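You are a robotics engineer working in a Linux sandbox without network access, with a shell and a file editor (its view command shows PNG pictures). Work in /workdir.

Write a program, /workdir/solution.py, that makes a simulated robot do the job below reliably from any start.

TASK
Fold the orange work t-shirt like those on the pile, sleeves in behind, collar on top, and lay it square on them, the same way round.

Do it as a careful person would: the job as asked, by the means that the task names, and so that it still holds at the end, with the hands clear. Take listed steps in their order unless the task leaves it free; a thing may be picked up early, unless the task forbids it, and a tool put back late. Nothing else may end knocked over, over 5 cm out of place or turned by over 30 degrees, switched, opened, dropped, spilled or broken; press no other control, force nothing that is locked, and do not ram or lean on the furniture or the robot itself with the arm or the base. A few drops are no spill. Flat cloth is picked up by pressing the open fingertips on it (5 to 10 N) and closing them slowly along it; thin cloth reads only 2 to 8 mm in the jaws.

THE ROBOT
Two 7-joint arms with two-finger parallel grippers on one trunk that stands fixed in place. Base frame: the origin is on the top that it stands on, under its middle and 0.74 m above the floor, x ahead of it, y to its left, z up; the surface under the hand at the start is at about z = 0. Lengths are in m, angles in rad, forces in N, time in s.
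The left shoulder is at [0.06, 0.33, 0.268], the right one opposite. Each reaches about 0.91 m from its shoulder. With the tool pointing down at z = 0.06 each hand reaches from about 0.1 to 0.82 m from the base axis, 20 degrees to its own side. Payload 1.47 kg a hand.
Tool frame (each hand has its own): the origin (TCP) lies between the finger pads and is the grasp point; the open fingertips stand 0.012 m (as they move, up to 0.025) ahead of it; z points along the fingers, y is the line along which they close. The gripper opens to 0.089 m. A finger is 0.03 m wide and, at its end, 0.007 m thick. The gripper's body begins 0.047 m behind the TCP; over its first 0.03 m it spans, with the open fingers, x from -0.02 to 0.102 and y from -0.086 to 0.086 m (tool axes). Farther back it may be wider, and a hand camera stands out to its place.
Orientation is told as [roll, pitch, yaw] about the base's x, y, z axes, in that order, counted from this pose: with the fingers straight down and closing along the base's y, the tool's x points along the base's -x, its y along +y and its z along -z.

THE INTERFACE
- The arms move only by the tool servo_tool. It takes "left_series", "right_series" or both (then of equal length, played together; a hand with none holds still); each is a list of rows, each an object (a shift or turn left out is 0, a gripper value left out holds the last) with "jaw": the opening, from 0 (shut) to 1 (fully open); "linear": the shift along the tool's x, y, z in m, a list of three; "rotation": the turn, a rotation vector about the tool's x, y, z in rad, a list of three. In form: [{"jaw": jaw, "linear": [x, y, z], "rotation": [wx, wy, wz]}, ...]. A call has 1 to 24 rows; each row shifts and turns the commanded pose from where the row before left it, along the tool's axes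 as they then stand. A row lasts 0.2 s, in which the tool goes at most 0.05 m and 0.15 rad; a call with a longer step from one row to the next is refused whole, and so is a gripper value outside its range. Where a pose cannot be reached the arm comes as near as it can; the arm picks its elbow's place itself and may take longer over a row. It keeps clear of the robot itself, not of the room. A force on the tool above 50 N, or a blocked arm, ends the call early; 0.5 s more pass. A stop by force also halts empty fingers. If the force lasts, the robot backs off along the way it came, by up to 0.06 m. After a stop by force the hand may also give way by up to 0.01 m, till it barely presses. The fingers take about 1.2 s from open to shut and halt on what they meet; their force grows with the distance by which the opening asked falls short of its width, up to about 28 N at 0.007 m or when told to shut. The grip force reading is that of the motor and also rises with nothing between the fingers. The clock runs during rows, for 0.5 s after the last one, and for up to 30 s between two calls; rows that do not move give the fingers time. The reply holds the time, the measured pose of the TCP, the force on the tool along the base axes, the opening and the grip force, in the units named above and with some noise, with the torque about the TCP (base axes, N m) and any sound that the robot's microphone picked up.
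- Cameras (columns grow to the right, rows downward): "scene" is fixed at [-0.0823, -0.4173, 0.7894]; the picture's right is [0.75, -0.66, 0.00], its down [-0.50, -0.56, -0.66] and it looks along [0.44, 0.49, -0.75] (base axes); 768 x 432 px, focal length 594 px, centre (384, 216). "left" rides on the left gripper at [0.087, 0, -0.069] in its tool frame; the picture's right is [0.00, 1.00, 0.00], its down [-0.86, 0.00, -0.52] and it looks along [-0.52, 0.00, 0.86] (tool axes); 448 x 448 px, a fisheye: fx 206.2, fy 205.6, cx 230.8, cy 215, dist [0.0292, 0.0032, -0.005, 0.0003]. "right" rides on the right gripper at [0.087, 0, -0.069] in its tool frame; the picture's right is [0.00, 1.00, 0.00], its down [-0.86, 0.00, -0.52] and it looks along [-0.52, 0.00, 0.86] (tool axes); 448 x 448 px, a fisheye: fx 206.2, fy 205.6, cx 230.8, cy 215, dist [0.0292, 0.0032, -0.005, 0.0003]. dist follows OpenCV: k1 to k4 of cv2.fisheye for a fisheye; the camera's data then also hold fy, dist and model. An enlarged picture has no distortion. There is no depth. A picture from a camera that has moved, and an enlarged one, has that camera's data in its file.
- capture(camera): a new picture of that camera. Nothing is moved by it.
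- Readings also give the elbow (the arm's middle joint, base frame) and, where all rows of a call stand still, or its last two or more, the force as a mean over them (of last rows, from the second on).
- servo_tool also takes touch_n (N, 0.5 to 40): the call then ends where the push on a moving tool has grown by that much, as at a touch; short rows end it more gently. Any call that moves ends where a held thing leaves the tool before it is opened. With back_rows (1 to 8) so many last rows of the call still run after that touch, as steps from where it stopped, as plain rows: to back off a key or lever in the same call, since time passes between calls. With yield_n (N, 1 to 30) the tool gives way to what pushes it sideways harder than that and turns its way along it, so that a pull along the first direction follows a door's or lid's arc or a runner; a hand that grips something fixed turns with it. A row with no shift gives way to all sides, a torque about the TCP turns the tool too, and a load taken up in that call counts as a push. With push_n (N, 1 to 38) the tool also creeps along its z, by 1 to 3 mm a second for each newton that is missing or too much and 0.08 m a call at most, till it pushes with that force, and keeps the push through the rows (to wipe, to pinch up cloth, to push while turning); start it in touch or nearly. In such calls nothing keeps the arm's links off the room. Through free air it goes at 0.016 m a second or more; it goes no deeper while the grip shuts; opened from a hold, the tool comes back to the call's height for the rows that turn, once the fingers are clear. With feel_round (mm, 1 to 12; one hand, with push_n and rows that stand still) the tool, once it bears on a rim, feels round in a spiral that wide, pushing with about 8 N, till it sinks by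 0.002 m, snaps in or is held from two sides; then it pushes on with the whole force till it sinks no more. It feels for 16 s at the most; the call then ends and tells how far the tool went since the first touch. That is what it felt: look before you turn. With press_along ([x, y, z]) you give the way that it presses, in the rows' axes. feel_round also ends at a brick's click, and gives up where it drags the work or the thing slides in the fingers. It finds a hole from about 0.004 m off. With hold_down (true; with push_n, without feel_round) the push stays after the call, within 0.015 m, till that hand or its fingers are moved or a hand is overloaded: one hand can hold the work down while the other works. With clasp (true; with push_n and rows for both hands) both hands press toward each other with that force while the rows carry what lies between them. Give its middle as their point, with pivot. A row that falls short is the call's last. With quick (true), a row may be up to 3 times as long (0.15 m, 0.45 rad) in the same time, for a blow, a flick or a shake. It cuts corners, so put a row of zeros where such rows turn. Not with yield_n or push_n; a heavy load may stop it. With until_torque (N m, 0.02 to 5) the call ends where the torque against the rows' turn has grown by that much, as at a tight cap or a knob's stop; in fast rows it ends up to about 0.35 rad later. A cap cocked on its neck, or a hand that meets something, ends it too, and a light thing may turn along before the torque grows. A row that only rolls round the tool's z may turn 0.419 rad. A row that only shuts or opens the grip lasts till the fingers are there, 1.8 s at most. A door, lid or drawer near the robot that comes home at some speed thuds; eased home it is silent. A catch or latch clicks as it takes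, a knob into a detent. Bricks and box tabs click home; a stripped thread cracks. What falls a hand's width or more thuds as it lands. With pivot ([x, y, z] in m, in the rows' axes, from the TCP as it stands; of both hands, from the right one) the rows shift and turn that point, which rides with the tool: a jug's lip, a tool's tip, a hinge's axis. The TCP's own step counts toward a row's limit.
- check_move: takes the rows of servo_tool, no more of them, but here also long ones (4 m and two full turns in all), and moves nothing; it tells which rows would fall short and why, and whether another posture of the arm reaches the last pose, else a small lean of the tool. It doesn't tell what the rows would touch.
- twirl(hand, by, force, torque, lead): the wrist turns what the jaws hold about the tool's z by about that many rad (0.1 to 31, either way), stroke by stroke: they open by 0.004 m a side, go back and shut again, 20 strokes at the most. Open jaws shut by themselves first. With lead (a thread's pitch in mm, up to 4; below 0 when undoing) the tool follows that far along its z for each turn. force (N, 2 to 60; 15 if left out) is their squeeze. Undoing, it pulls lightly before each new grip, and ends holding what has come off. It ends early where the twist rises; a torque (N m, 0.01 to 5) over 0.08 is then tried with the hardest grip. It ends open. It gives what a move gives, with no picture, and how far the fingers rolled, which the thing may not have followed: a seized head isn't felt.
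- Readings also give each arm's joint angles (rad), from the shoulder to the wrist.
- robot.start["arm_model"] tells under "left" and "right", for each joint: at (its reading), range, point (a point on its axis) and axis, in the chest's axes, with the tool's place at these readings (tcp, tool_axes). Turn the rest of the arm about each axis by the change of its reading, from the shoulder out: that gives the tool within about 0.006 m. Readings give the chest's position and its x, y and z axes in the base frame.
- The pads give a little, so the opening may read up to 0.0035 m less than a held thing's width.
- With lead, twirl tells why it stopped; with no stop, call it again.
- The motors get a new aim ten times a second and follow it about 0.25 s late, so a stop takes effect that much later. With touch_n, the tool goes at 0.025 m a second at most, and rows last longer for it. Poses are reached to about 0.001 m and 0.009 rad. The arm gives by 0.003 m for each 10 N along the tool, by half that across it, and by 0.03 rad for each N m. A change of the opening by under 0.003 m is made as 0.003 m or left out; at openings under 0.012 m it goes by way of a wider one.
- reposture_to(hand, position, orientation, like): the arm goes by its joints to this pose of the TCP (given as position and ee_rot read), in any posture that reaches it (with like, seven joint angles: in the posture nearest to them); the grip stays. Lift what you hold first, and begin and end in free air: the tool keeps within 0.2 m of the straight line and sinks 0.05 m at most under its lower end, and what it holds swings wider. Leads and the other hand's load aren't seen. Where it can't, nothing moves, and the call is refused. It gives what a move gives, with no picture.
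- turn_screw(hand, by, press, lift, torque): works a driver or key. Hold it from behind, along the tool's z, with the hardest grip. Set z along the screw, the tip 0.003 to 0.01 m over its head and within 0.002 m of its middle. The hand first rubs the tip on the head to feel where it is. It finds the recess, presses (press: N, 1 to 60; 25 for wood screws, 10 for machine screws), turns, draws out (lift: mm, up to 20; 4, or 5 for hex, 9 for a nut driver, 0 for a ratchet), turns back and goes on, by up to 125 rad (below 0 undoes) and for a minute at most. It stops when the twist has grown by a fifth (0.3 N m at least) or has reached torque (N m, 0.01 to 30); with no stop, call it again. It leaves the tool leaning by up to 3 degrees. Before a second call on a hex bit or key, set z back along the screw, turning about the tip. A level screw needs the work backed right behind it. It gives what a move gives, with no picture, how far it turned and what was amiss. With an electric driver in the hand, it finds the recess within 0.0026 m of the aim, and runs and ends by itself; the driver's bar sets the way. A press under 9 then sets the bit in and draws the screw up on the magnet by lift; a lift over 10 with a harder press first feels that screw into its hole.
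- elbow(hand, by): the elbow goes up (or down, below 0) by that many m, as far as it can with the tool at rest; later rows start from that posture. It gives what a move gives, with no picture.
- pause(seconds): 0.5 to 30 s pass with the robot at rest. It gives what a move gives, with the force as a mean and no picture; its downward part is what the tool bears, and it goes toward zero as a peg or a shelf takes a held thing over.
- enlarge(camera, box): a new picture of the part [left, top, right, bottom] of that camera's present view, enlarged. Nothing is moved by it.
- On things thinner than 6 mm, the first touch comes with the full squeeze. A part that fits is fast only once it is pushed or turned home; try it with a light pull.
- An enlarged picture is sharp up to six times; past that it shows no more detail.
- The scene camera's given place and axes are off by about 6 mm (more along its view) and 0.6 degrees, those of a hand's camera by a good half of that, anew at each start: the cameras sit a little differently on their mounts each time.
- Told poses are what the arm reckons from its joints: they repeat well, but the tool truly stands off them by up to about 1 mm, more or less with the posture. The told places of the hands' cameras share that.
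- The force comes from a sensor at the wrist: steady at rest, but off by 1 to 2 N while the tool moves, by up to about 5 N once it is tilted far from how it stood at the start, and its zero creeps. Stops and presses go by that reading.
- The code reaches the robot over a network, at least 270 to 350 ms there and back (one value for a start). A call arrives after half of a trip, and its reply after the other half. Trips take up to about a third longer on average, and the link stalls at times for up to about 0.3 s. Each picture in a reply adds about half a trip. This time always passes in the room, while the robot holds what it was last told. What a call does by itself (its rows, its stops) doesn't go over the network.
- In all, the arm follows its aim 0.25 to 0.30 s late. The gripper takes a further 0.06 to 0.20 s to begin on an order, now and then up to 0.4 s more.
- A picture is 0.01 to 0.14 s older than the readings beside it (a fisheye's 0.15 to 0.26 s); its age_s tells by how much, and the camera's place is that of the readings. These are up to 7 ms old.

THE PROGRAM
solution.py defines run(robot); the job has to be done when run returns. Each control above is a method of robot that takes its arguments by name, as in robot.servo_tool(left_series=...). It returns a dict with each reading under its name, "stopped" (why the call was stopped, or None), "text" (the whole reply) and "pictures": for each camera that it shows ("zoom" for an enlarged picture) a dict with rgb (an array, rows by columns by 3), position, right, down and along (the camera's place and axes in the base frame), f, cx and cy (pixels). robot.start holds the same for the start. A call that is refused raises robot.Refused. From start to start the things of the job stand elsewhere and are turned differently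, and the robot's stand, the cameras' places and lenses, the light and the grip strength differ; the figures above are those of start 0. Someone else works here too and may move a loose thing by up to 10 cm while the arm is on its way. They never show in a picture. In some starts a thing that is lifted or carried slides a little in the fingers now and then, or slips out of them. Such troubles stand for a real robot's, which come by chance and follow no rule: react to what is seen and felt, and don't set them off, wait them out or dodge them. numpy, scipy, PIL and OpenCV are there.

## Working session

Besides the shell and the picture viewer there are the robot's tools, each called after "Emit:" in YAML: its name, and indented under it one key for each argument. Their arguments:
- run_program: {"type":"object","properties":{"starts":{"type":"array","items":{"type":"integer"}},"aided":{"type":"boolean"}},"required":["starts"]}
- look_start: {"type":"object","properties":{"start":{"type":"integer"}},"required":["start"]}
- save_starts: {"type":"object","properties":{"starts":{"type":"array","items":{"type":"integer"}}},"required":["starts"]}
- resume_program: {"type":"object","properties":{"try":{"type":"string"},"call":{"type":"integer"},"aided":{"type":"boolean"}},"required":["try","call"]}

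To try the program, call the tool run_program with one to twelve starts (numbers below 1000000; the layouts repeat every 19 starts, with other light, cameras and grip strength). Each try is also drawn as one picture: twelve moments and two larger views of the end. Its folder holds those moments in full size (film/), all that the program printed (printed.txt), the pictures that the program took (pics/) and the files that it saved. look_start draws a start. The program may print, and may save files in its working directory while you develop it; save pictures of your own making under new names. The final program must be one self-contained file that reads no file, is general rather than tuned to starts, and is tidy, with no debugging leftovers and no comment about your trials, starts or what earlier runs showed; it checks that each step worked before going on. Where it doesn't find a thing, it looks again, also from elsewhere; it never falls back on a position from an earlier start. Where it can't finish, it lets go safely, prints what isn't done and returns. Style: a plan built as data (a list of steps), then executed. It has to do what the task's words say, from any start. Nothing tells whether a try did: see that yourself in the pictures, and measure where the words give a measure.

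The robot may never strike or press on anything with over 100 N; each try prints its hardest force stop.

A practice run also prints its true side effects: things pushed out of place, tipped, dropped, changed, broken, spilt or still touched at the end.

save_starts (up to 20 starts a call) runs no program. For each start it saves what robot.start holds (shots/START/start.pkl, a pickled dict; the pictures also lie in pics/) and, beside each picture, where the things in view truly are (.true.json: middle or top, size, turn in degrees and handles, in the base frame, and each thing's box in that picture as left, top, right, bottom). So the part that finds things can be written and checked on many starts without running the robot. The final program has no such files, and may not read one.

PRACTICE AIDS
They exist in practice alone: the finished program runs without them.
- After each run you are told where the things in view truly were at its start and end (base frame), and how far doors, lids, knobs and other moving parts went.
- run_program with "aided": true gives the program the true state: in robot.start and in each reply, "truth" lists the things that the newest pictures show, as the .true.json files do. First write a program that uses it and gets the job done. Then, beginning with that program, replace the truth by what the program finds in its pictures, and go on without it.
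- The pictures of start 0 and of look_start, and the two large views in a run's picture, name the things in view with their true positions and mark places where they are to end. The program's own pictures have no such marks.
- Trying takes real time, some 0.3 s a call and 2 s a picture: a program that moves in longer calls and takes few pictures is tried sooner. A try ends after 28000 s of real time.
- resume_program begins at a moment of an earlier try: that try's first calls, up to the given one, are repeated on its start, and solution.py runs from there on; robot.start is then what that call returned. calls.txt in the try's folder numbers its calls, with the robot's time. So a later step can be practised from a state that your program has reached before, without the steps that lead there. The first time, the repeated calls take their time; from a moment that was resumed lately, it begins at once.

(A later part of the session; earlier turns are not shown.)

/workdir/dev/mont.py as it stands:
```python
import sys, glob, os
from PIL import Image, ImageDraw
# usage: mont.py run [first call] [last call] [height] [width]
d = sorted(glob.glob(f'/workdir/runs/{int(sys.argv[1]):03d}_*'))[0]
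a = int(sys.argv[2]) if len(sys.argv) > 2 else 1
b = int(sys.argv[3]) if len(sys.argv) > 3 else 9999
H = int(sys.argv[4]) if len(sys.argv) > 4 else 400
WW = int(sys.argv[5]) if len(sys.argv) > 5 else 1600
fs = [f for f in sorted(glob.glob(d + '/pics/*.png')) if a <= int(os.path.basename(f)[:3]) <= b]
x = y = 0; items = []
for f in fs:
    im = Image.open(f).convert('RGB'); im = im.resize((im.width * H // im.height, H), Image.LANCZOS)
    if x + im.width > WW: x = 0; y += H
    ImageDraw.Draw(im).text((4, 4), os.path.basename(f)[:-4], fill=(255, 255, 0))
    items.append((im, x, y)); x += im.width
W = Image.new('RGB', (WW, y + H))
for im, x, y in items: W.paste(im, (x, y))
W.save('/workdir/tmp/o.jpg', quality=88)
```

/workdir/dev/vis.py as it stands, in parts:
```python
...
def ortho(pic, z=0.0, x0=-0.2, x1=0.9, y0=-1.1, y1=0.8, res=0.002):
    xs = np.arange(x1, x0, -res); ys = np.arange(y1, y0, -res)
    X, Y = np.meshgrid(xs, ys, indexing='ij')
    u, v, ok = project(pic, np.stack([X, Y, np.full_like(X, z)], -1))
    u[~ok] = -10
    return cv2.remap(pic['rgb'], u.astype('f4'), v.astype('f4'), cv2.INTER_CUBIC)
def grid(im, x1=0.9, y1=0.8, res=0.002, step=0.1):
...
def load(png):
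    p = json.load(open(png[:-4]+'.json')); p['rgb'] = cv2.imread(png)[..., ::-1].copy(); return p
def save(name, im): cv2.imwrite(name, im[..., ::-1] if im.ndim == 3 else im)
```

Emit:
run_program:
  starts: [16,11]
  aided: true

```text
start 16: the program ran to its end; ended at 75 s after 37 calls; force stops 0; side effects: none; picture: runs/007_start16/film.png
truly, at the start (base frame, m): orange work t-shirt middle [0.246, -0.125, 0.017], its own corners (two of the hem, then the upper outer ends) [[0.438, 0.095, 0.002], [0.021, -0.096, 0.002], [0.423, -0.334, 0.002], [0.263, -0.047, 0.07]], the middle of its top edge [0.282, -0.175, 0.04], 35% lying open; folded orange t-shirt middle [0.312, -0.628, 0.029], turned -82.0 degrees; folded orange t-shirt middle [0.314, -0.616, 0.009], turned -85.0 degrees
truly, at the end (base frame, m): orange work t-shirt middle [0.449, 0.021, 0.011], its own corners (two of the hem, then the upper outer ends) [[0.38, 0.238, 0.007], [0.368, -0.218, 0.022], [0.332, -0.227, 0.001], [0.42, 0.244, 0.001]], the middle of its top edge [0.238, 0.044, 0.002], 47% lying open
.317], [0.454, 0.259, 0.37]] [0.412, 0.047, 0.24] 0.08 0.9
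== stretched t=51.4 real 442 
    l [0.3999, 0.2291, 0.8999] err 0.001 F [0.1, -1.8, -0.4] w 0.0032 28.4 q [0.29, -0.46, 0.12, 1.25, -0.49, 0.93, 1.96]
    r [0.3993, -0.2286, 0.8984] err 0.002 F [-0.3, 1.0, -1.0] w 0.002 22.4 q [0.09, -0.48, 0.19, 1.28, -0.33, 0.89, -1.25]
    TRUTH [[0.427, 0.249, 0.883], [0.426, -0.236, 0.893], [0.429, -0.204, 0.321], [0.47, 0.251, 0.372]] [0.414, 0.047, 0.243] 0.08 0.902
== laid t=57.7 real 489 
    l [0.5586, 0.2248, 0.3509] err 0.002 F [0.0, -0.8, -0.4] w 0.0032 27.5 q [0.43, -0.13, -0.18, 1.92, -0.11, 1.06, 1.86]
    r [0.5593, -0.2241, 0.3491] err 0.001 F [0.0, 0.6, -0.3] w 0.002 22.3 q [0.23, -0.12, 0.0, 1.92, -0.08, 1.05, -1.31]
    TRUTH [[0.557, 0.243, 0.314], [0.558, -0.232, 0.317], [0.331, -0.22, 0.003], [0.419, 0.245, 0.001]] [0.238, 0.044, 0.003] 0.44 0.341
    TRUTH [[0.557, 0.243, 0.314], [0.558, -0.232, 0.317], [0.331, -0.22, 0.003], [0.419, 0.245, 0.001]] [0.238, 0.044, 0.003] 0.44 0.341
    TRUTH [[0.557, 0.243, 0.314], [0.558, -0.232, 0.317], [0.331, -0.22, 0.003], [0.419, 0.245, 0.001]] [0.238, 0.044, 0.003] 0.44 0.341
== down t=62.4 real 527 
    l [0.3788, 0.225, 0.0416] err 0.002 F [1.0, -0.8, 1.3] w 0.0032 27.9 q [0.44, -0.04, -0.12, 2.74, -0.01, 0.45, 1.9]
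    r [0.3787, -0.2242, 0.0395] err 0.002 F [0.2, 0.3, 0.8] w 0.002 22.1 q [0.26, -0.04, 0.06, 2.74, -0.0, 0.44, -1.25]
    TRUTH [[0.375, 0.243, 0.003], [0.372, -0.23, 0.012], [0.329, -0.228, 0.001], [0.419, 0.245, 0.001]] [0.238, 0.044, 0.002] 0.47 0.058
== end t=69.2 real 572 
    l [0.4193, 0.1505, 0.4193] err 0.001 F [-0.1, -0.9, -0.2] w 0.0888 0.1 q [0.78, -0.22, -0.26, 1.72, -0.05, 1.64, 0.52]
    r [0.4192, -0.1989, 0.4184] err 0.002 F [-0.2, -0.3, 0.1] w 0.0888 0.0 q [0.02, -0.29, 0.26, 1.78, 0.08, 1.64, 0.27]
    TRUTH [[0.38, 0.238, 0.007], [0.368, -0.218, 0.022], [0.332, -0.227, 0.001], [0.42, 0.244, 0.001]] [0.238, 0.044, 0.002] 0.47 0.057
    TRUTH [[0.38, 0.238, 0.007], [0.368, -0.218, 0.022], [0.332, -0.227, 0.001], [0.42, 0.244, 0.001]] [0.238, 0.044, 0.002] 0.47 0.057
    TRUTH [[0.38, 0.238, 0.007], [0.368, -0.218, 0.022], [0.332, -0.227, 0.001], [0.42, 0.244, 0.001]] [0.238, 0.044, 0.002] 0.47 0.057
== paused t=69.2 real 580 
    l [0.4193, 0.1505, 0.4193] err 0.001 F [-0.1, -0.9, -0.2] w 0.0888 0.1 q [0.78, -0.22, -0.26, 1.72, -0.05, 1.64, 0.52]
    r [0.4192, -0.1989, 0.4184] err 0.002 F [-0.2, -0.3, 0.1] w 0.0888 0.0 q [0.02, -0.29, 0.26, 1.78, 0.08, 1.64, 0.27]

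start 11: the program ran to its end; ended at 65 s after 33 calls; force stops 0; side effects: none; picture: runs/007_start11/film.png
truly, at the start (base frame, m): orange work t-shirt middle [0.217, -0.156, 0.017], its own corners (two of the hem, then the upper outer ends) [[0.43, 0.044, 0.002], [-0.003, -0.107, 0.002], [0.374, -0.381, 0.002], [0.242, -0.08, 0.07]], the middle of its top edge [0.249, -0.21, 0.04], 35% lying open; folded orange t-shirt middle [0.184, -0.664, 0.029], turned -97.0 degrees; folded orange t-shirt middle [0.188, -0.664, 0.009], turned -100.0 degrees
truly, at the end (base frame, m): orange work t-shirt middle [0.349, 0.009, 0.012], its own corners (two of the hem, then the upper outer ends) [[0.339, 0.237, 0.011], [0.351, -0.243, 0.021], [0.488, -0.244, 0.011], [0.47, 0.244, 0.005]], the middle of its top edge [0.533, 0.034, 0.002], 46% lying open
6, -0.234, 0.321], [0.424, 0.23, 0.376]] [0.422, 0.034, 0.244] 0.09 0.899
== stretched t=44.4 real 387 
    l [0.4009, 0.229, 0.8991] err 0.002 F [0.0, -0.9, -1.1] w 0.0032 25.3 q [0.05, -0.48, 0.21, 1.27, -0.29, 0.89, 1.87]
    r [0.4002, -0.2289, 0.8989] err 0.002 F [-0.2, 1.0, -0.4] w 0.0019 25.0 q [0.2, -0.47, 0.15, 1.27, -0.43, 0.91, -1.2]
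    TRUTH [[0.427, 0.247, 0.883], [0.42, -0.254, 0.898], [0.49, -0.219, 0.326], [0.441, 0.251, 0.377]] [0.42, 0.035, 0.248] 0.09 0.9
== laid t=49.5 real 423 
    l [0.2492, 0.2252, 0.3495] err 0.001 F [0.1, -0.1, -0.9] w 0.0032 24.6 q [0.24, -0.91, 0.14, 2.38, 0.11, 1.66, 1.91]
    r [0.2489, -0.2245, 0.3488] err 0.002 F [0.1, -0.1, -0.4] w 0.0019 24.7 q [0.36, -0.9, 0.08, 2.39, 0.06, 1.65, -1.15]
    TRUTH [[0.237, 0.242, 0.317], [0.249, -0.249, 0.329], [0.489, -0.244, 0.01], [0.469, 0.245, 0.005]] [0.533, 0.034, 0.002] 0.42 0.339
    TRUTH [[0.237, 0.242, 0.317], [0.249, -0.249, 0.329], [0.489, -0.244, 0.01], [0.469, 0.245, 0.005]] [0.533, 0.034, 0.002] 0.42 0.339
    TRUTH [[0.237, 0.242, 0.317], [0.249, -0.249, 0.329], [0.489, -0.244, 0.01], [0.469, 0.245, 0.005]] [0.533, 0.034, 0.002] 0.42 0.339
== down t=53.7 real 459 
    l [0.3583, 0.2252, 0.04] err 0.002 F [-0.6, -0.5, 0.3] w 0.0032 24.8 q [0.06, -0.09, 0.29, 2.79, 0.07, 0.44, 1.86]
    r [0.3584, -0.2239, 0.039] err 0.002 F [-0.6, 0.2, 1.0] w 0.0019 24.7 q [0.25, -0.09, 0.1, 2.79, 0.02, 0.44, -1.25]
    TRUTH [[0.346, 0.242, 0.011], [0.358, -0.249, 0.019], [0.488, -0.244, 0.011], [0.47, 0.245, 0.005]] [0.533, 0.034, 0.002] 0.46 0.044
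== end t=59.7 real 493 
    l [0.4202, 0.1497, 0.4182] err 0.002 F [0.0, 0.3, -0.4] w 0.0883 0.1 q [0.34, -0.21, 0.11, 1.72, 0.02, 1.64, 0.44]
    r [0.4196, -0.2002, 0.4182] err 0.002 F [0.1, 0.3, -0.4] w 0.0888 0.0 q [-0.07, -0.29, 0.33, 1.78, 0.1, 1.65, 0.26]
    TRUTH [[0.339, 0.237, 0.011], [0.351, -0.243, 0.021], [0.488, -0.244, 0.011], [0.47, 0.244, 0.005]] [0.533, 0.034, 0.002] 0.46 0.044
    TRUTH [[0.339, 0.237, 0.011], [0.351, -0.243, 0.021], [0.488, -0.244, 0.011], [0.47, 0.244, 0.005]] [0.533, 0.034, 0.002] 0.46 0.044
    TRUTH [[0.339, 0.237, 0.011], [0.351, -0.243, 0.021], [0.488, -0.244, 0.011], [0.47, 0.244, 0.005]] [0.533, 0.034, 0.002] 0.46 0.044
== paused t=59.7 real 500 
    l [0.4202, 0.1497, 0.4182] err 0.002 F [0.0, 0.3, -0.4] w 0.0883 0.1 q [0.34, -0.21, 0.11, 1.72, 0.02, 1.64, 0.44]
    r [0.4196, -0.2002, 0.4182] err 0.002 F [0.1, 0.3, -0.4] w 0.0888 0.0 q [-0.07, -0.29, 0.33, 1.78, 0.1, 1.65, 0.26]
```

```bash
cd /workdir; ls runs | tail -3; cat runs/006_start16/printed.txt | cut -c1-200; python3 dev/mont.py 6 1 999 330 1800
```

```text
005_start7
007_start11
007_start16cat: runs/006_start16/printed.txt: No such file or directory
Traceback (most recent call last):
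  File "/workdir/dev/mont.py", line 4, in <module>
    d = sorted(glob.glob(f'/workdir/runs/{int(sys.argv[1]):03d}_*'))[0]
        ~~~~~~~~~~~~~~~~~~~~~~~~~~~~~~~~~~~~~~~~~~~~~~~~~~~~~~~~~~~~^^^
IndexError: list index out of range
```

```bash
cd /workdir; head -52 runs/007_start16/printed.txt | cut -c1-170; sed -i 's|d = sorted(glob.glob(f./workdir/runs/{int(sys.argv\[1\]):03d}_\*.))\[0\]|d = sorted(glob.glob("/workdir/runs/" + sys.argv[1]))[0]|' dev/mont.py; python3 dev/mont.py 007_start16 1 999 300 1950
```

```text
variant 0
    TRUTH [[0.438, 0.095, 0.002], [0.021, -0.096, 0.002], [0.423, -0.334, 0.002], [0.263, -0.047, 0.07]] [0.282, -0.175, 0.04] 0.35 0.075
== pressed t=10.1 real 18 
    l [0.4129, 0.0707, 0.0254] err 0.003 F [-1.9, 1.2, 6.2] w 0.0504 0.7 q [0.66, 0.27, -0.02, 2.37, 0.01, 0.5, 0.46]
    r [0.3595, -0.3, 0.36] err 0.001 F [-0.2, 0.1, -0.3] w 0.0888 0.1 q [-0.26, -0.61, 0.24, 2.19, 0.14, 1.55, -0.66]
== pinched t=18.6 real 141 
    l [0.4137, 0.0705, 0.0278] err 0.003 F [0.0, -0.7, 5.3] w 0.0076 4.8 q [0.66, 0.27, -0.02, 2.37, 0.01, 0.5, 0.46]
    r [0.3595, -0.2999, 0.3599] err 0.001 F [-0.1, -0.1, -0.1] w 0.0888 0.2 q [-0.26, -0.61, 0.24, 2.19, 0.14, 1.55, -0.66]
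== pulled t=21.9 real 184 
    l [0.5292, 0.0503, 0.3293] err 0.001 F [0.3, -0.4, -1.3] w 0.0036 27.9 q [0.61, 0.24, -0.09, 1.45, 0.02, 1.44, 0.88]
    r [0.3595, -0.2999, 0.3599] err 0.001 F [-0.2, 0.0, 0.0] w 0.0888 0.0 q [-0.26, -0.61, 0.24, 2.19, 0.14, 1.55, -0.66]
    TRUTH [[0.544, 0.068, 0.295], [0.243, 0.096, 0.002], [0.384, -0.365, 0.001], [0.418, 0.041, 0.138]] [0.365, -0.15, 0.027] 0.28 0.32
    TRUTH [[0.544, 0.068, 0.295], [0.243, 0.096, 0.002], [0.384, -0.365, 0.001], [0.419, 0.041, 0.137]] [0.365, -0.15, 0.027] 0.28 0.319
{'i': np.int64(161), 'p': array([0.24904279, 0.10005804]), 'back': array([0.9986739 , 0.05148244]), 'fwd': array([ 0.06227111, -0.99805927]), 'angle': 1.5599901151016848}
== over B t=26.4 real 226 
    l [0.5293, 0.0501, 0.3297] err 0.001 F [-0.3, -0.4, -0.6] w 0.0036 28.0 q [0.61, 0.24, -0.09, 1.45, 0.02, 1.44, 0.88]
    r [0.2737, 0.0808, 0.0792] err 0.002 F [0.1, 0.0, 0.0] w 0.05 0.0 q [-0.88, -0.57, 1.92, 2.21, 0.74, 0.87, 0.52]
    TRUTH [[0.544, 0.068, 0.295], [0.243, 0.096, 0.002], [0.384, -0.365, 0.001], [0.419, 0.041, 0.137]] [0.365, -0.15, 0.027] 0.28 0.319
{'i': np.int64(136), 'p': array([0.25086489, 0.09831289]), 'back': array([0.99715007, 0.07544363]), 'fwd': array([ 0.06096602, -0.99813984]), 'angle': 1.5853078524755522}
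== pressed t=29.6 real 254 
    l [0.5292, 0.0502, 0.3297] err 0.001 F [-0.4, -0.3, -0.6] w 0.0036 28.0 q [0.61, 0.24, -0.09, 1.46, 0.02, 1.44, 0.88]
    r [0.2781, 0.0807, 0.0282] err 0.006 F [-1.8, -2.9, 14.5] w 0.0512 4.0 q [-1.01, -0.67, 2.08, 2.2, 0.86, 0.79, 0.44]
== pinched t=33.5 real 292 
    l [0.5293, 0.0501, 0.3297] err 0.001 F [-0.2, -0.4, -0.4] w 0.0036 27.8 q [0.61, 0.24, -0.09, 1.45, 0.02, 1.44, 0.88]
    r [0.2784, 0.082, 0.0295] err 0.005 F [0.3, -0.4, 10.3] w 0.002 23.2 q [-1.0, -0.67, 2.08, 2.2, 0.87, 0.78, 0.43]
== hung t=44.1 real 388 
    l [0.4008, 0.2195, 0.8993] err 0.001 F [0.1, -0.7, -0.5] w 0.0032 28.5 q [0.28, -0.44, 0.15, 1.24, -0.51, 0.95, 1.98]
    r [0.3996, -0.2192, 0.8986] err 0.002 F [-0.2, 0.4, -1.1] w 0.002 21.6 q [0.1, -0.47, 0.21, 1.26, -0.36, 0.9, -1.22]
    TRUTH [[0.429, 0.239, 0.883], [0.426, -0.228, 0.889], [0.399, -0.217, 0.321], [0.471, 0.256, 0.373]] [0.426, 0.039, 0.245] 0.1 0.9
    TRUTH [[0.429, 0.239, 0.883], [0.426, -0.228, 0.889], [0.415, -0.229, 0.32], [0.479, 0.25, 0.373]] [0.428, 0.039, 0.245] 0.11 0.899
    TRUTH [[0.429, 0.239, 0.883], [0.426, -0.228, 0.889], [0.428, -0.242, 0.32], [0.486, 0.247, 0.373]] [0.428, 0.04, 0.245] 0.11 0.899
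== shaken t=48.8 real 423 
    l [0.4001, 0.2194, 0.8997] err 0.001 F [0.0, -0.6, -0.7] w 0.0032 27.9 q [0.28, -0.45, 0.15, 1.25, -0.51, 0.94, 1.99]
    r [0.3996, -0.2194, 0.8986] err 0.002 F [-0.6, 0.4, -1.0] w 0.002 21.6 q [0.08, -0.47, 0.22, 1.26, -0.34, 0.9, -1.23]
    TRUTH [[0.428, 0.239, 0.883], [0.427, -0.227, 0.893], [0.449, -0.203, 0.318], [0.525, 0.246, 0.377]] [0.444, 0.045, 0.24] 0.12 0.9
    TRUTH [[0.428, 0.239, 0.883], [0.427, -0.227, 0.893], [0.412, -0.216, 0.318], [0.456, 0.257, 0.37]] [0.434, 0.046, 0.24] 0.1 0.9
    TRUTH [[0.427, 0.239, 0.883], [0.427, -0.227, 0.893], [0.415, -0.206, 0.317], [0.454, 0.259, 0.37]] [0.412, 0.047, 0.24] 0.08 0.9
== stretched t=51.4 real 442 
    l [0.3999, 0.2291, 0.8999] err 0.001 F [0.1, -1.8, -0.4] w 0.0032 28.4 q [0.29, -0.46, 0.12, 1.25, -0.49, 0.93, 1.96]
    r [0.3993, -0.2286, 0.8984] err 0.002 F [-0.3, 1.0, -1.0] w 0.002 22.4 q [0.09, -0.48, 0.19, 1.28, -0.33, 0.89, -1.25]
    TRUTH [[0.427, 0.249, 0.883], [0.426, -0.236, 0.893], [0.429, -0.204, 0.321], [0.47, 0.251, 0.372]] [0.414, 0.047, 0.243] 0.08 0.902
== laid t=57.7 real 489 
    l [0.5586, 0.2248, 0.3509] err 0.002 F [0.0, -0.8, -0.4] w 0.0032 27.5 q [0.43, -0.13, -0.18, 1.92, -0.11, 1.06, 1.86]
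    r [0.5593, -0.2241, 0.3491] err 0.001 F [0.0, 0.6, -0.3] w 0.002 22.3 q [0.23, -0.12, 0.0, 1.92, -0.08, 1.05, -1.31]
    TRUTH [[0.557, 0.243, 0.314], [0.558, -0.232, 0.317], [0.331, -0.22, 0.003], [0.419, 0.245, 0.001]] [0.238, 0.044, 0.003] 0.44 0.341
    TRUTH [[0.557, 0.243, 0.314], [0.558, -0.232, 0.317], [0.331, -0.22, 0.003], [0.419, 0.245, 0.001]] [0.238, 0.044, 0.003] 0.44 0.341
    TRUTH [[0.557, 0.243, 0.314], [0.558, -0.232, 0.317], [0.331, -0.22, 0.003], [0.419, 0.245, 0.001]] [0.238, 0.044, 0.003] 0.44 0.341
== down t=62.4 real 527 
    l [0.3788, 0.225, 0.0416] err 0.002 F [1.0, -0.8, 1.3] w 0.0032 27.9 q [0.44, -0.04, -0.12, 2.74, -0.01, 0.45, 1.9]
    r [0.3787, -0.2242, 0.0395] err 0.002 F [0.2, 0.3, 0.8] w 0.002 22.1 q [0.26, -0.04, 0.06, 2.74, -0.0, 0.44, -1.25]
    TRUTH [[0.375, 0.243, 0.003], [0.372, -0.23, 0.012], [0.329, -0.228, 0.001], [0.419, 0.245, 0.001]] [0.238, 0.044, 0.002] 0.47 0.058
== end t=69.2 real 572 
```

View /workdir/tmp/o.jpg

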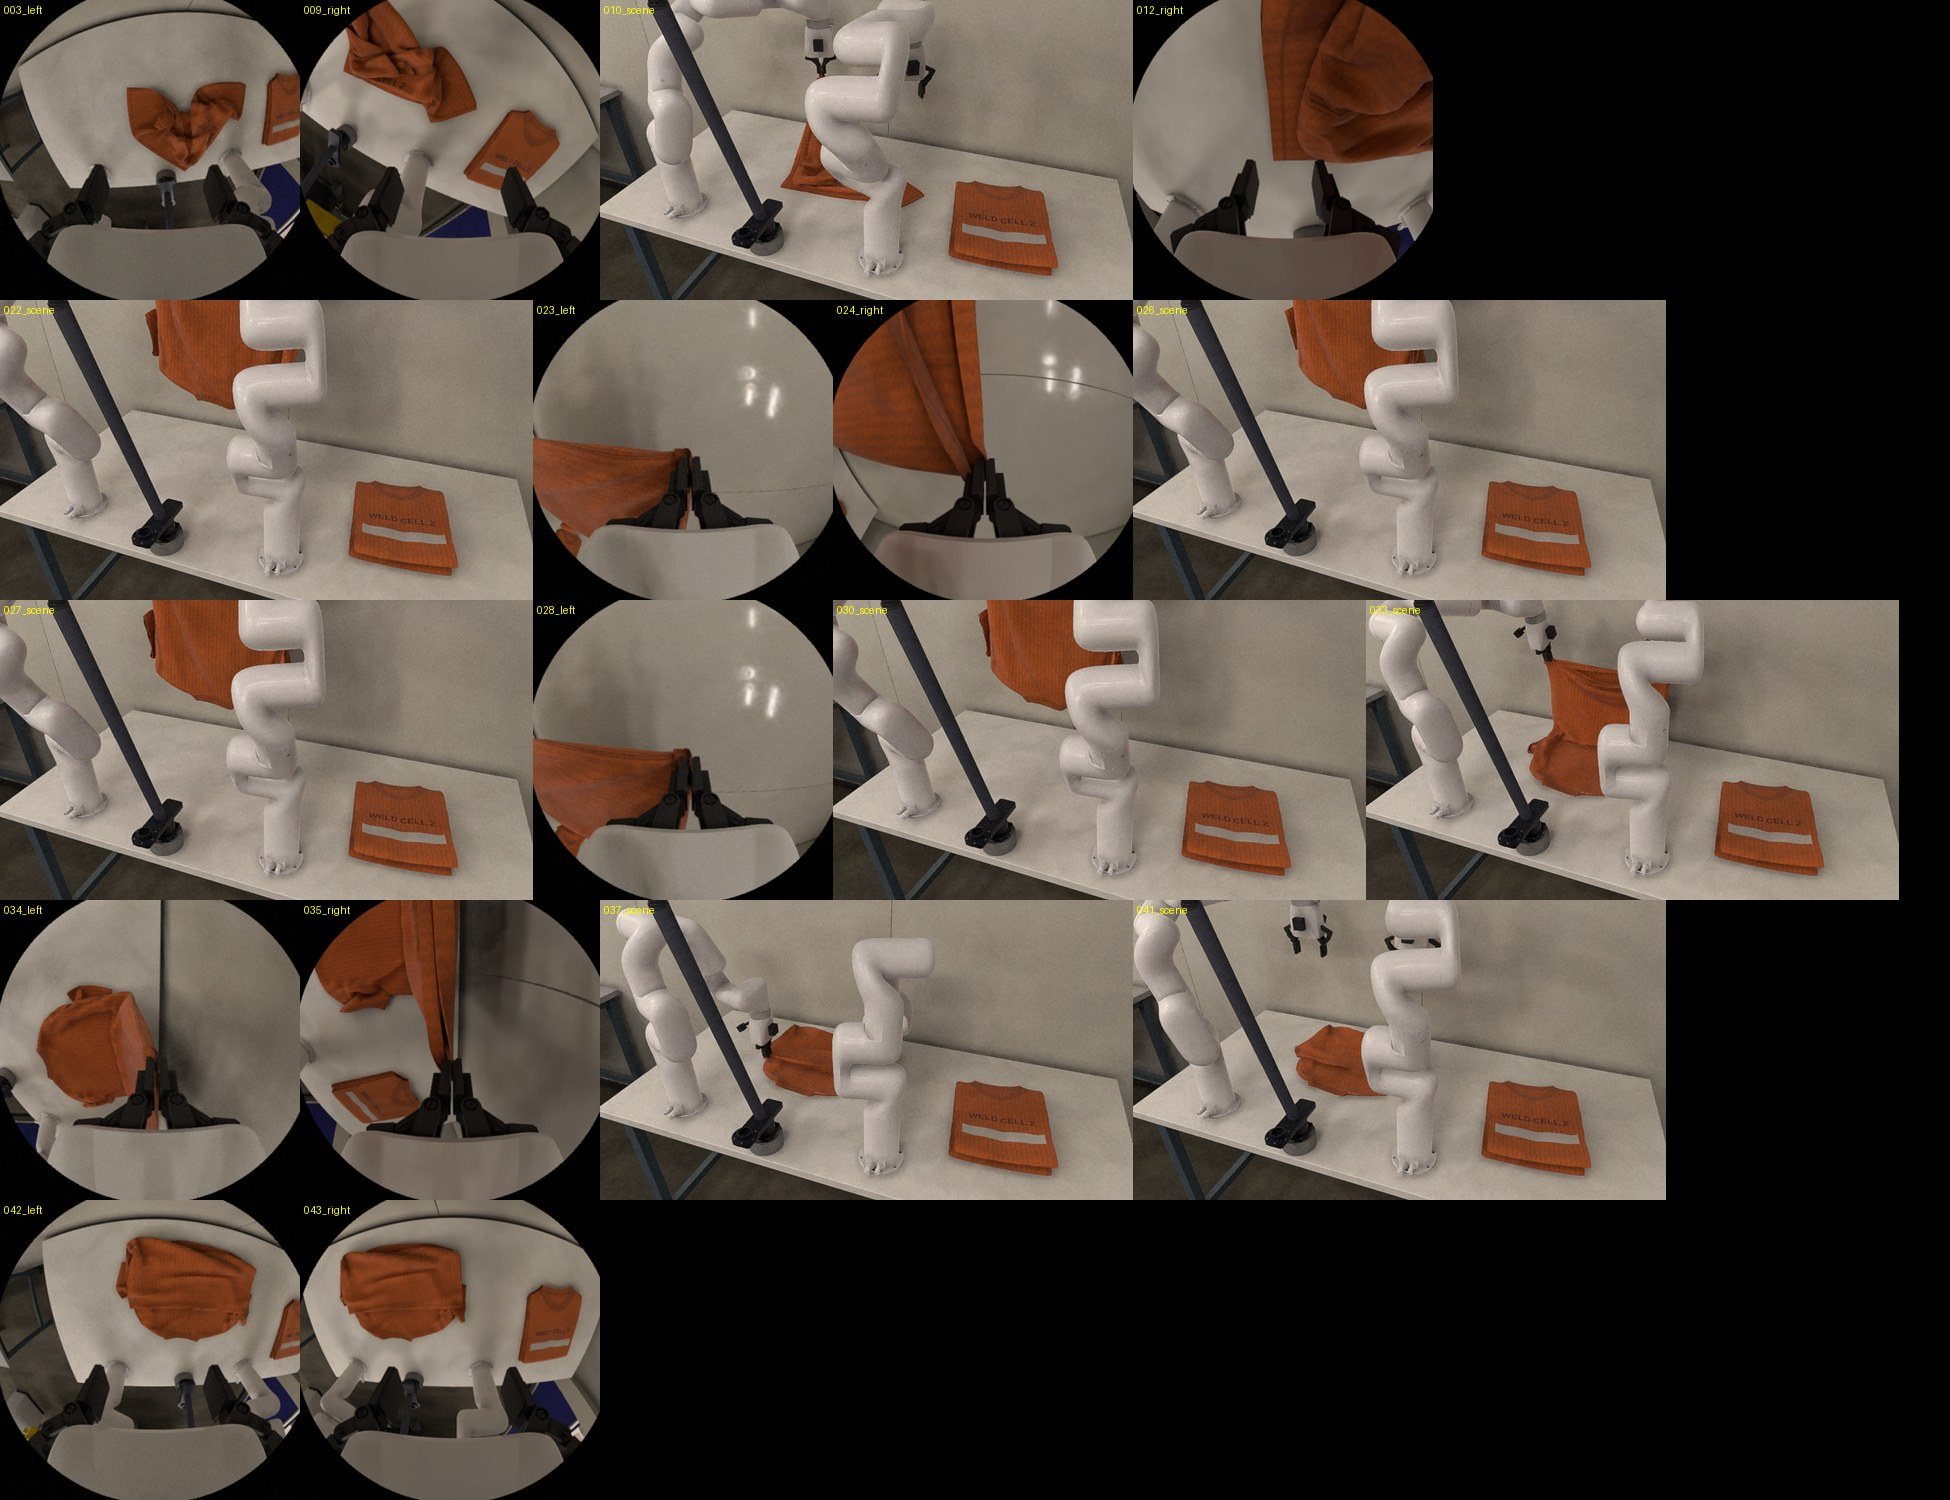

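```bash
cd /workdir; cat > dev/tops.py <<'EOF'
import sys, glob; sys.path.insert(0,'/workdir/dev')
from vis import *
# usage: tops.py res cols [x0,x1,y0,y1] file-globs...
res=float(sys.argv[1]); cols=int(sys.argv[2]); x0,x1,y0,y1=eval(sys.argv[3])
ims=[]
for g in sys.argv[4:]:
    for f in sorted(glob.glob('/workdir/runs/'+g.replace(':','/pics/')+'*.png')):
        im=grid(ortho(load(f),0.003,x0,x1,y0,y1,res),x1,y1,res); cv2.putText(im,f.split('runs/')[1].replace('/pics/',':')[:-4],(30,30),0,0.5,(255,255,255),1); ims.append(im)
while len(ims)%cols: ims.append(ims[0]*0)
save('/workdir/tmp/o.jpg',np.vstack([np.hstack(ims[i:i+cols]) for i in range(0,len(ims),cols)]))
EOF
ls runs/007_start11/pics | grep png | tr '\n' ' '; python3 dev/tops.py 0.001 2 [0.1,0.72,-0.42,0.42] 007_start16:034 007_start16:043 007_start11:03[0]_l 007_start11:03[89]_r 007_start11:029_l
```

```text
000_left.png 000_right.png 000_scene.png 003_left.png 009_right.png 010_scene.png 012_right.png 022_scene.png 023_left.png 024_right.png 026_scene.png 028_scene.png 029_left.png 030_right.png 032_scene.png 036_scene.png 037_left.png 038_right.png 
```

View /workdir/tmp/o.jpg

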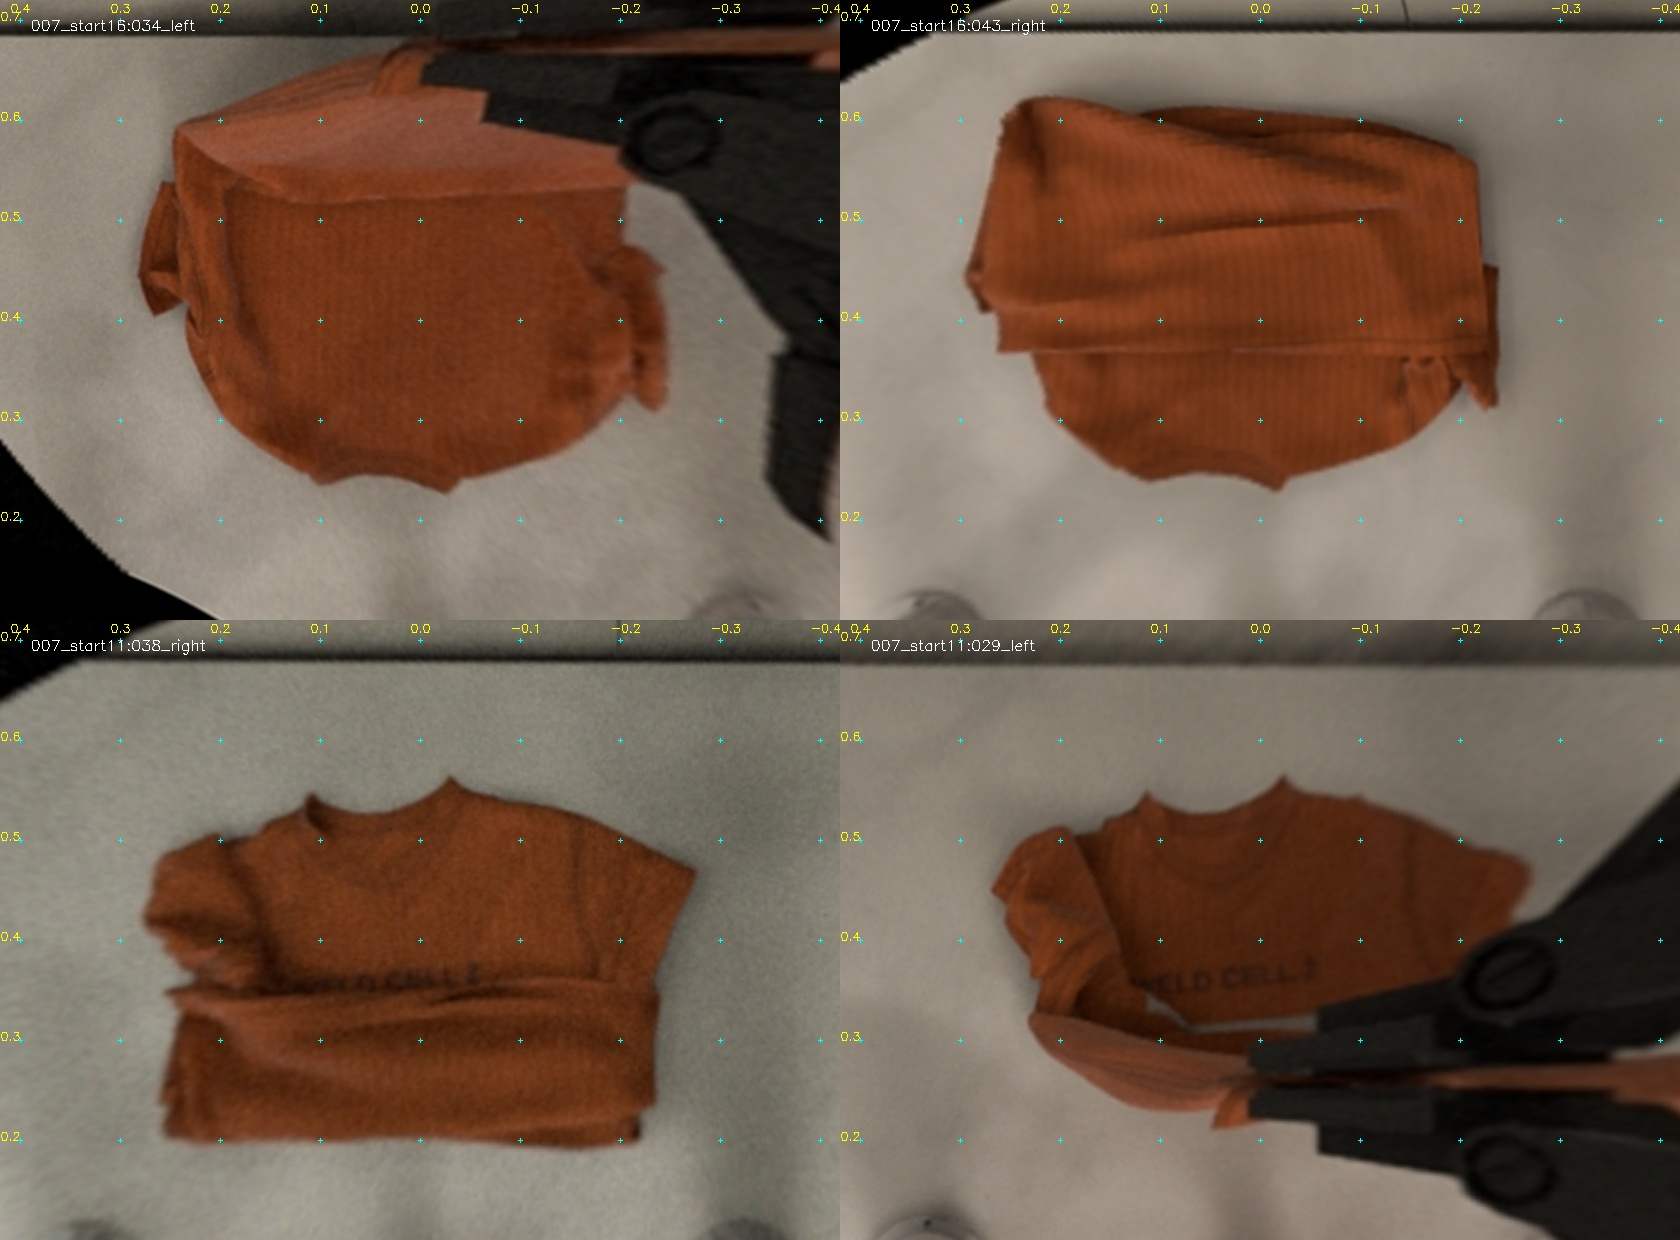

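```bash
cd /workdir; cat > dev/pp.py <<'EOF'
import sys, glob
from PIL import Image, ImageDraw, ImageOps
# usage: pp.py height width run:prefix ...
H=int(sys.argv[1]); WW=int(sys.argv[2]); x=y=0; items=[]
for g in sys.argv[3:]:
  for f in sorted(glob.glob('/workdir/runs/'+g.replace(':','/pics/')+'*.png')):
    im = Image.open(f).convert('RGB'); im = im.resize((im.width * H // im.height, H), Image.LANCZOS)
    im = im.point(lambda v: min(255, int(255*(v/235)**0.85)))
    if x + im.width > WW: x = 0; y += H
    ImageDraw.Draw(im).text((4, 4), f.split('runs/')[1].replace('/pics/',':')[:-4], fill=(255, 255, 0))
    items.append((im, x, y)); x += im.width
W = Image.new('RGB', (max(x+im.width for im,x,y in items), y + H))
for im, x, y in items: W.paste(im, (x, y))
W.save('/workdir/tmp/o.jpg', quality=88)
EOF
python3 dev/pp.py 600 1800 007_start16:024 007_start16:035 007_start16:034 007_start11:024 007_start11:030 007_start11:037
```

```text
(no output)
```

View /workdir/tmp/o.jpg

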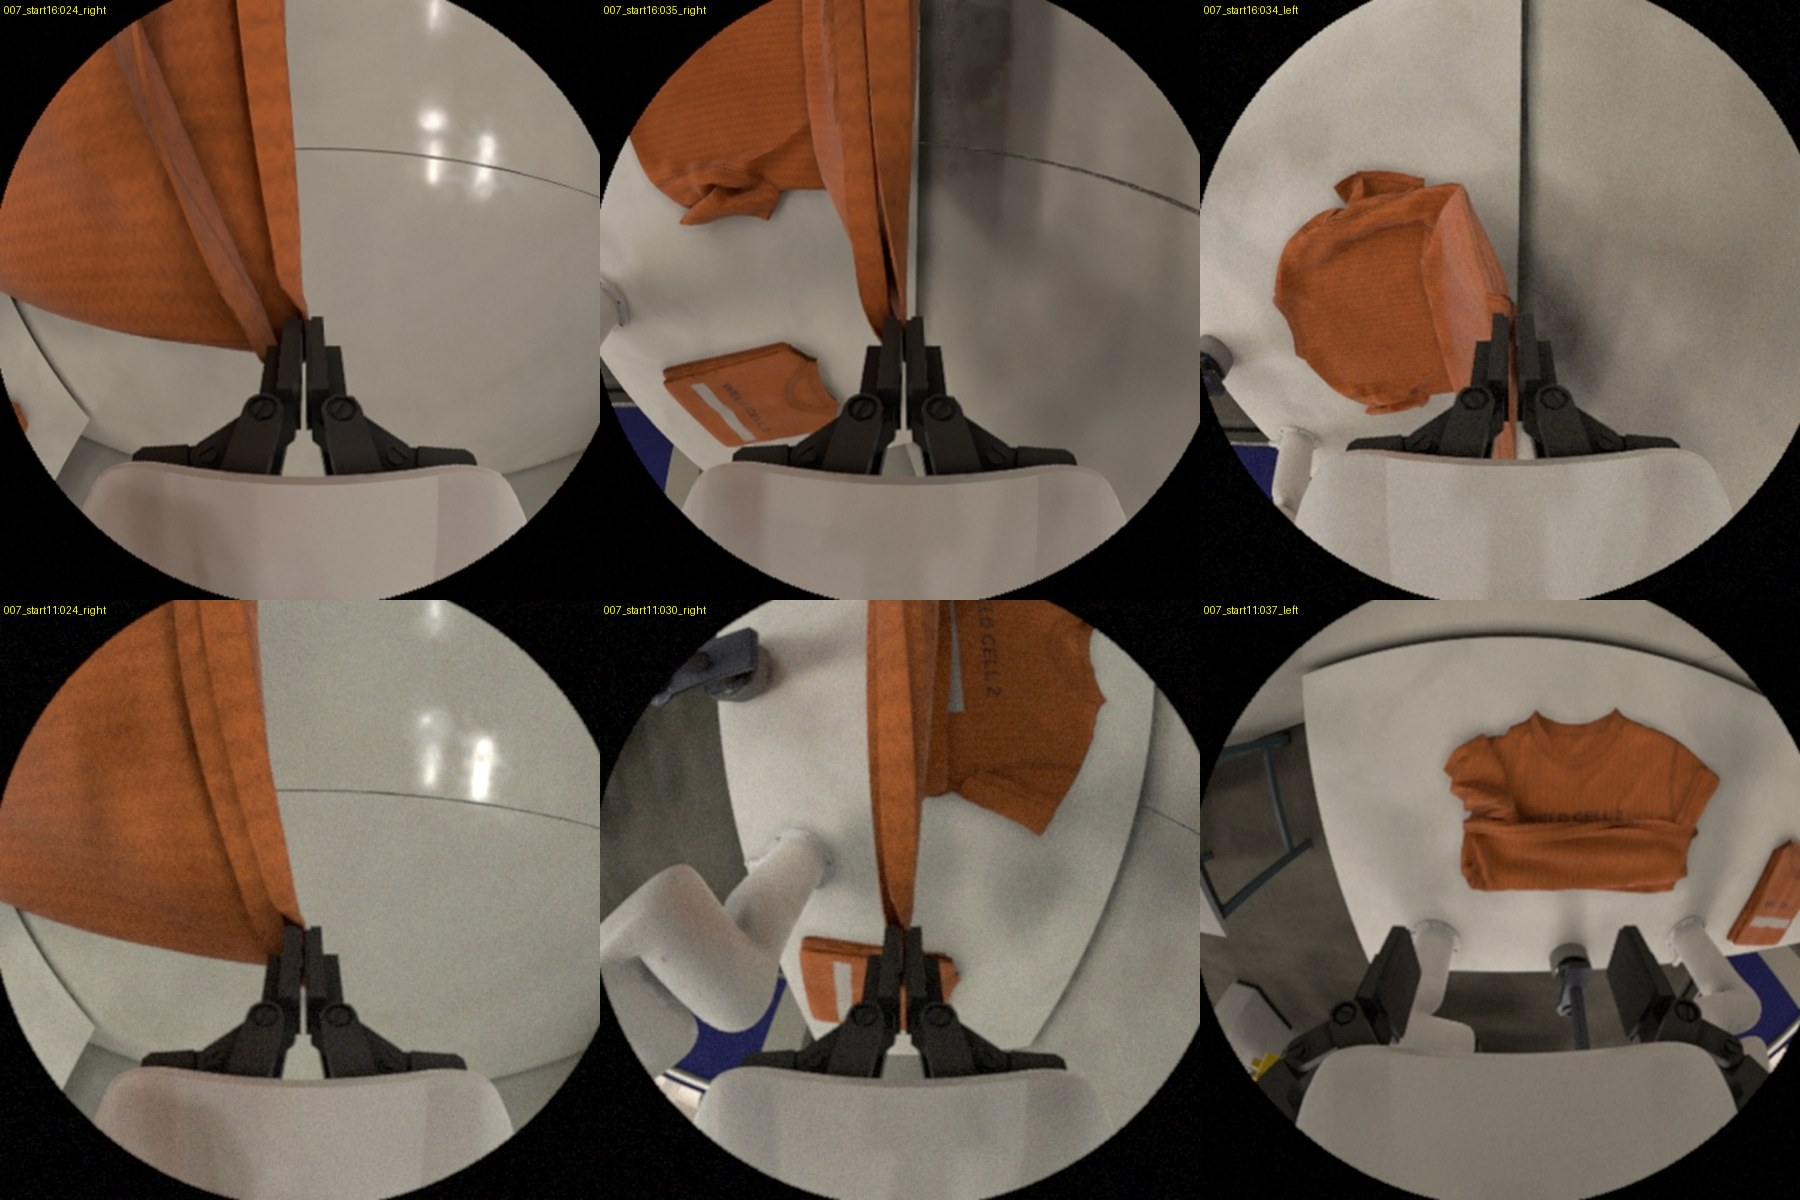

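```bash
cd /workdir; python3 dev/tops.py 0.0004 3 [0.15,0.45,-0.1,0.16] 007_start16:012 007_start11:012 007_start16:009; cp tmp/o.jpg tmp/o1.jpg;  python3 dev/tops.py 0.0006 2 [-0.02,0.52,-0.42,0.16] 003_start0:007 005_start17:005; python3 -c "
from PIL import Image
a,b=Image.open('tmp/o1.jpg'),Image.open('tmp/o.jpg'); W=Image.new('RGB',(max(a.width,b.width),a.height+b.height)); W.paste(a,(0,0)); W.paste(b,(0,a.height)); W.save('tmp/o.jpg',quality=88)"
```

```text
(no output)
```

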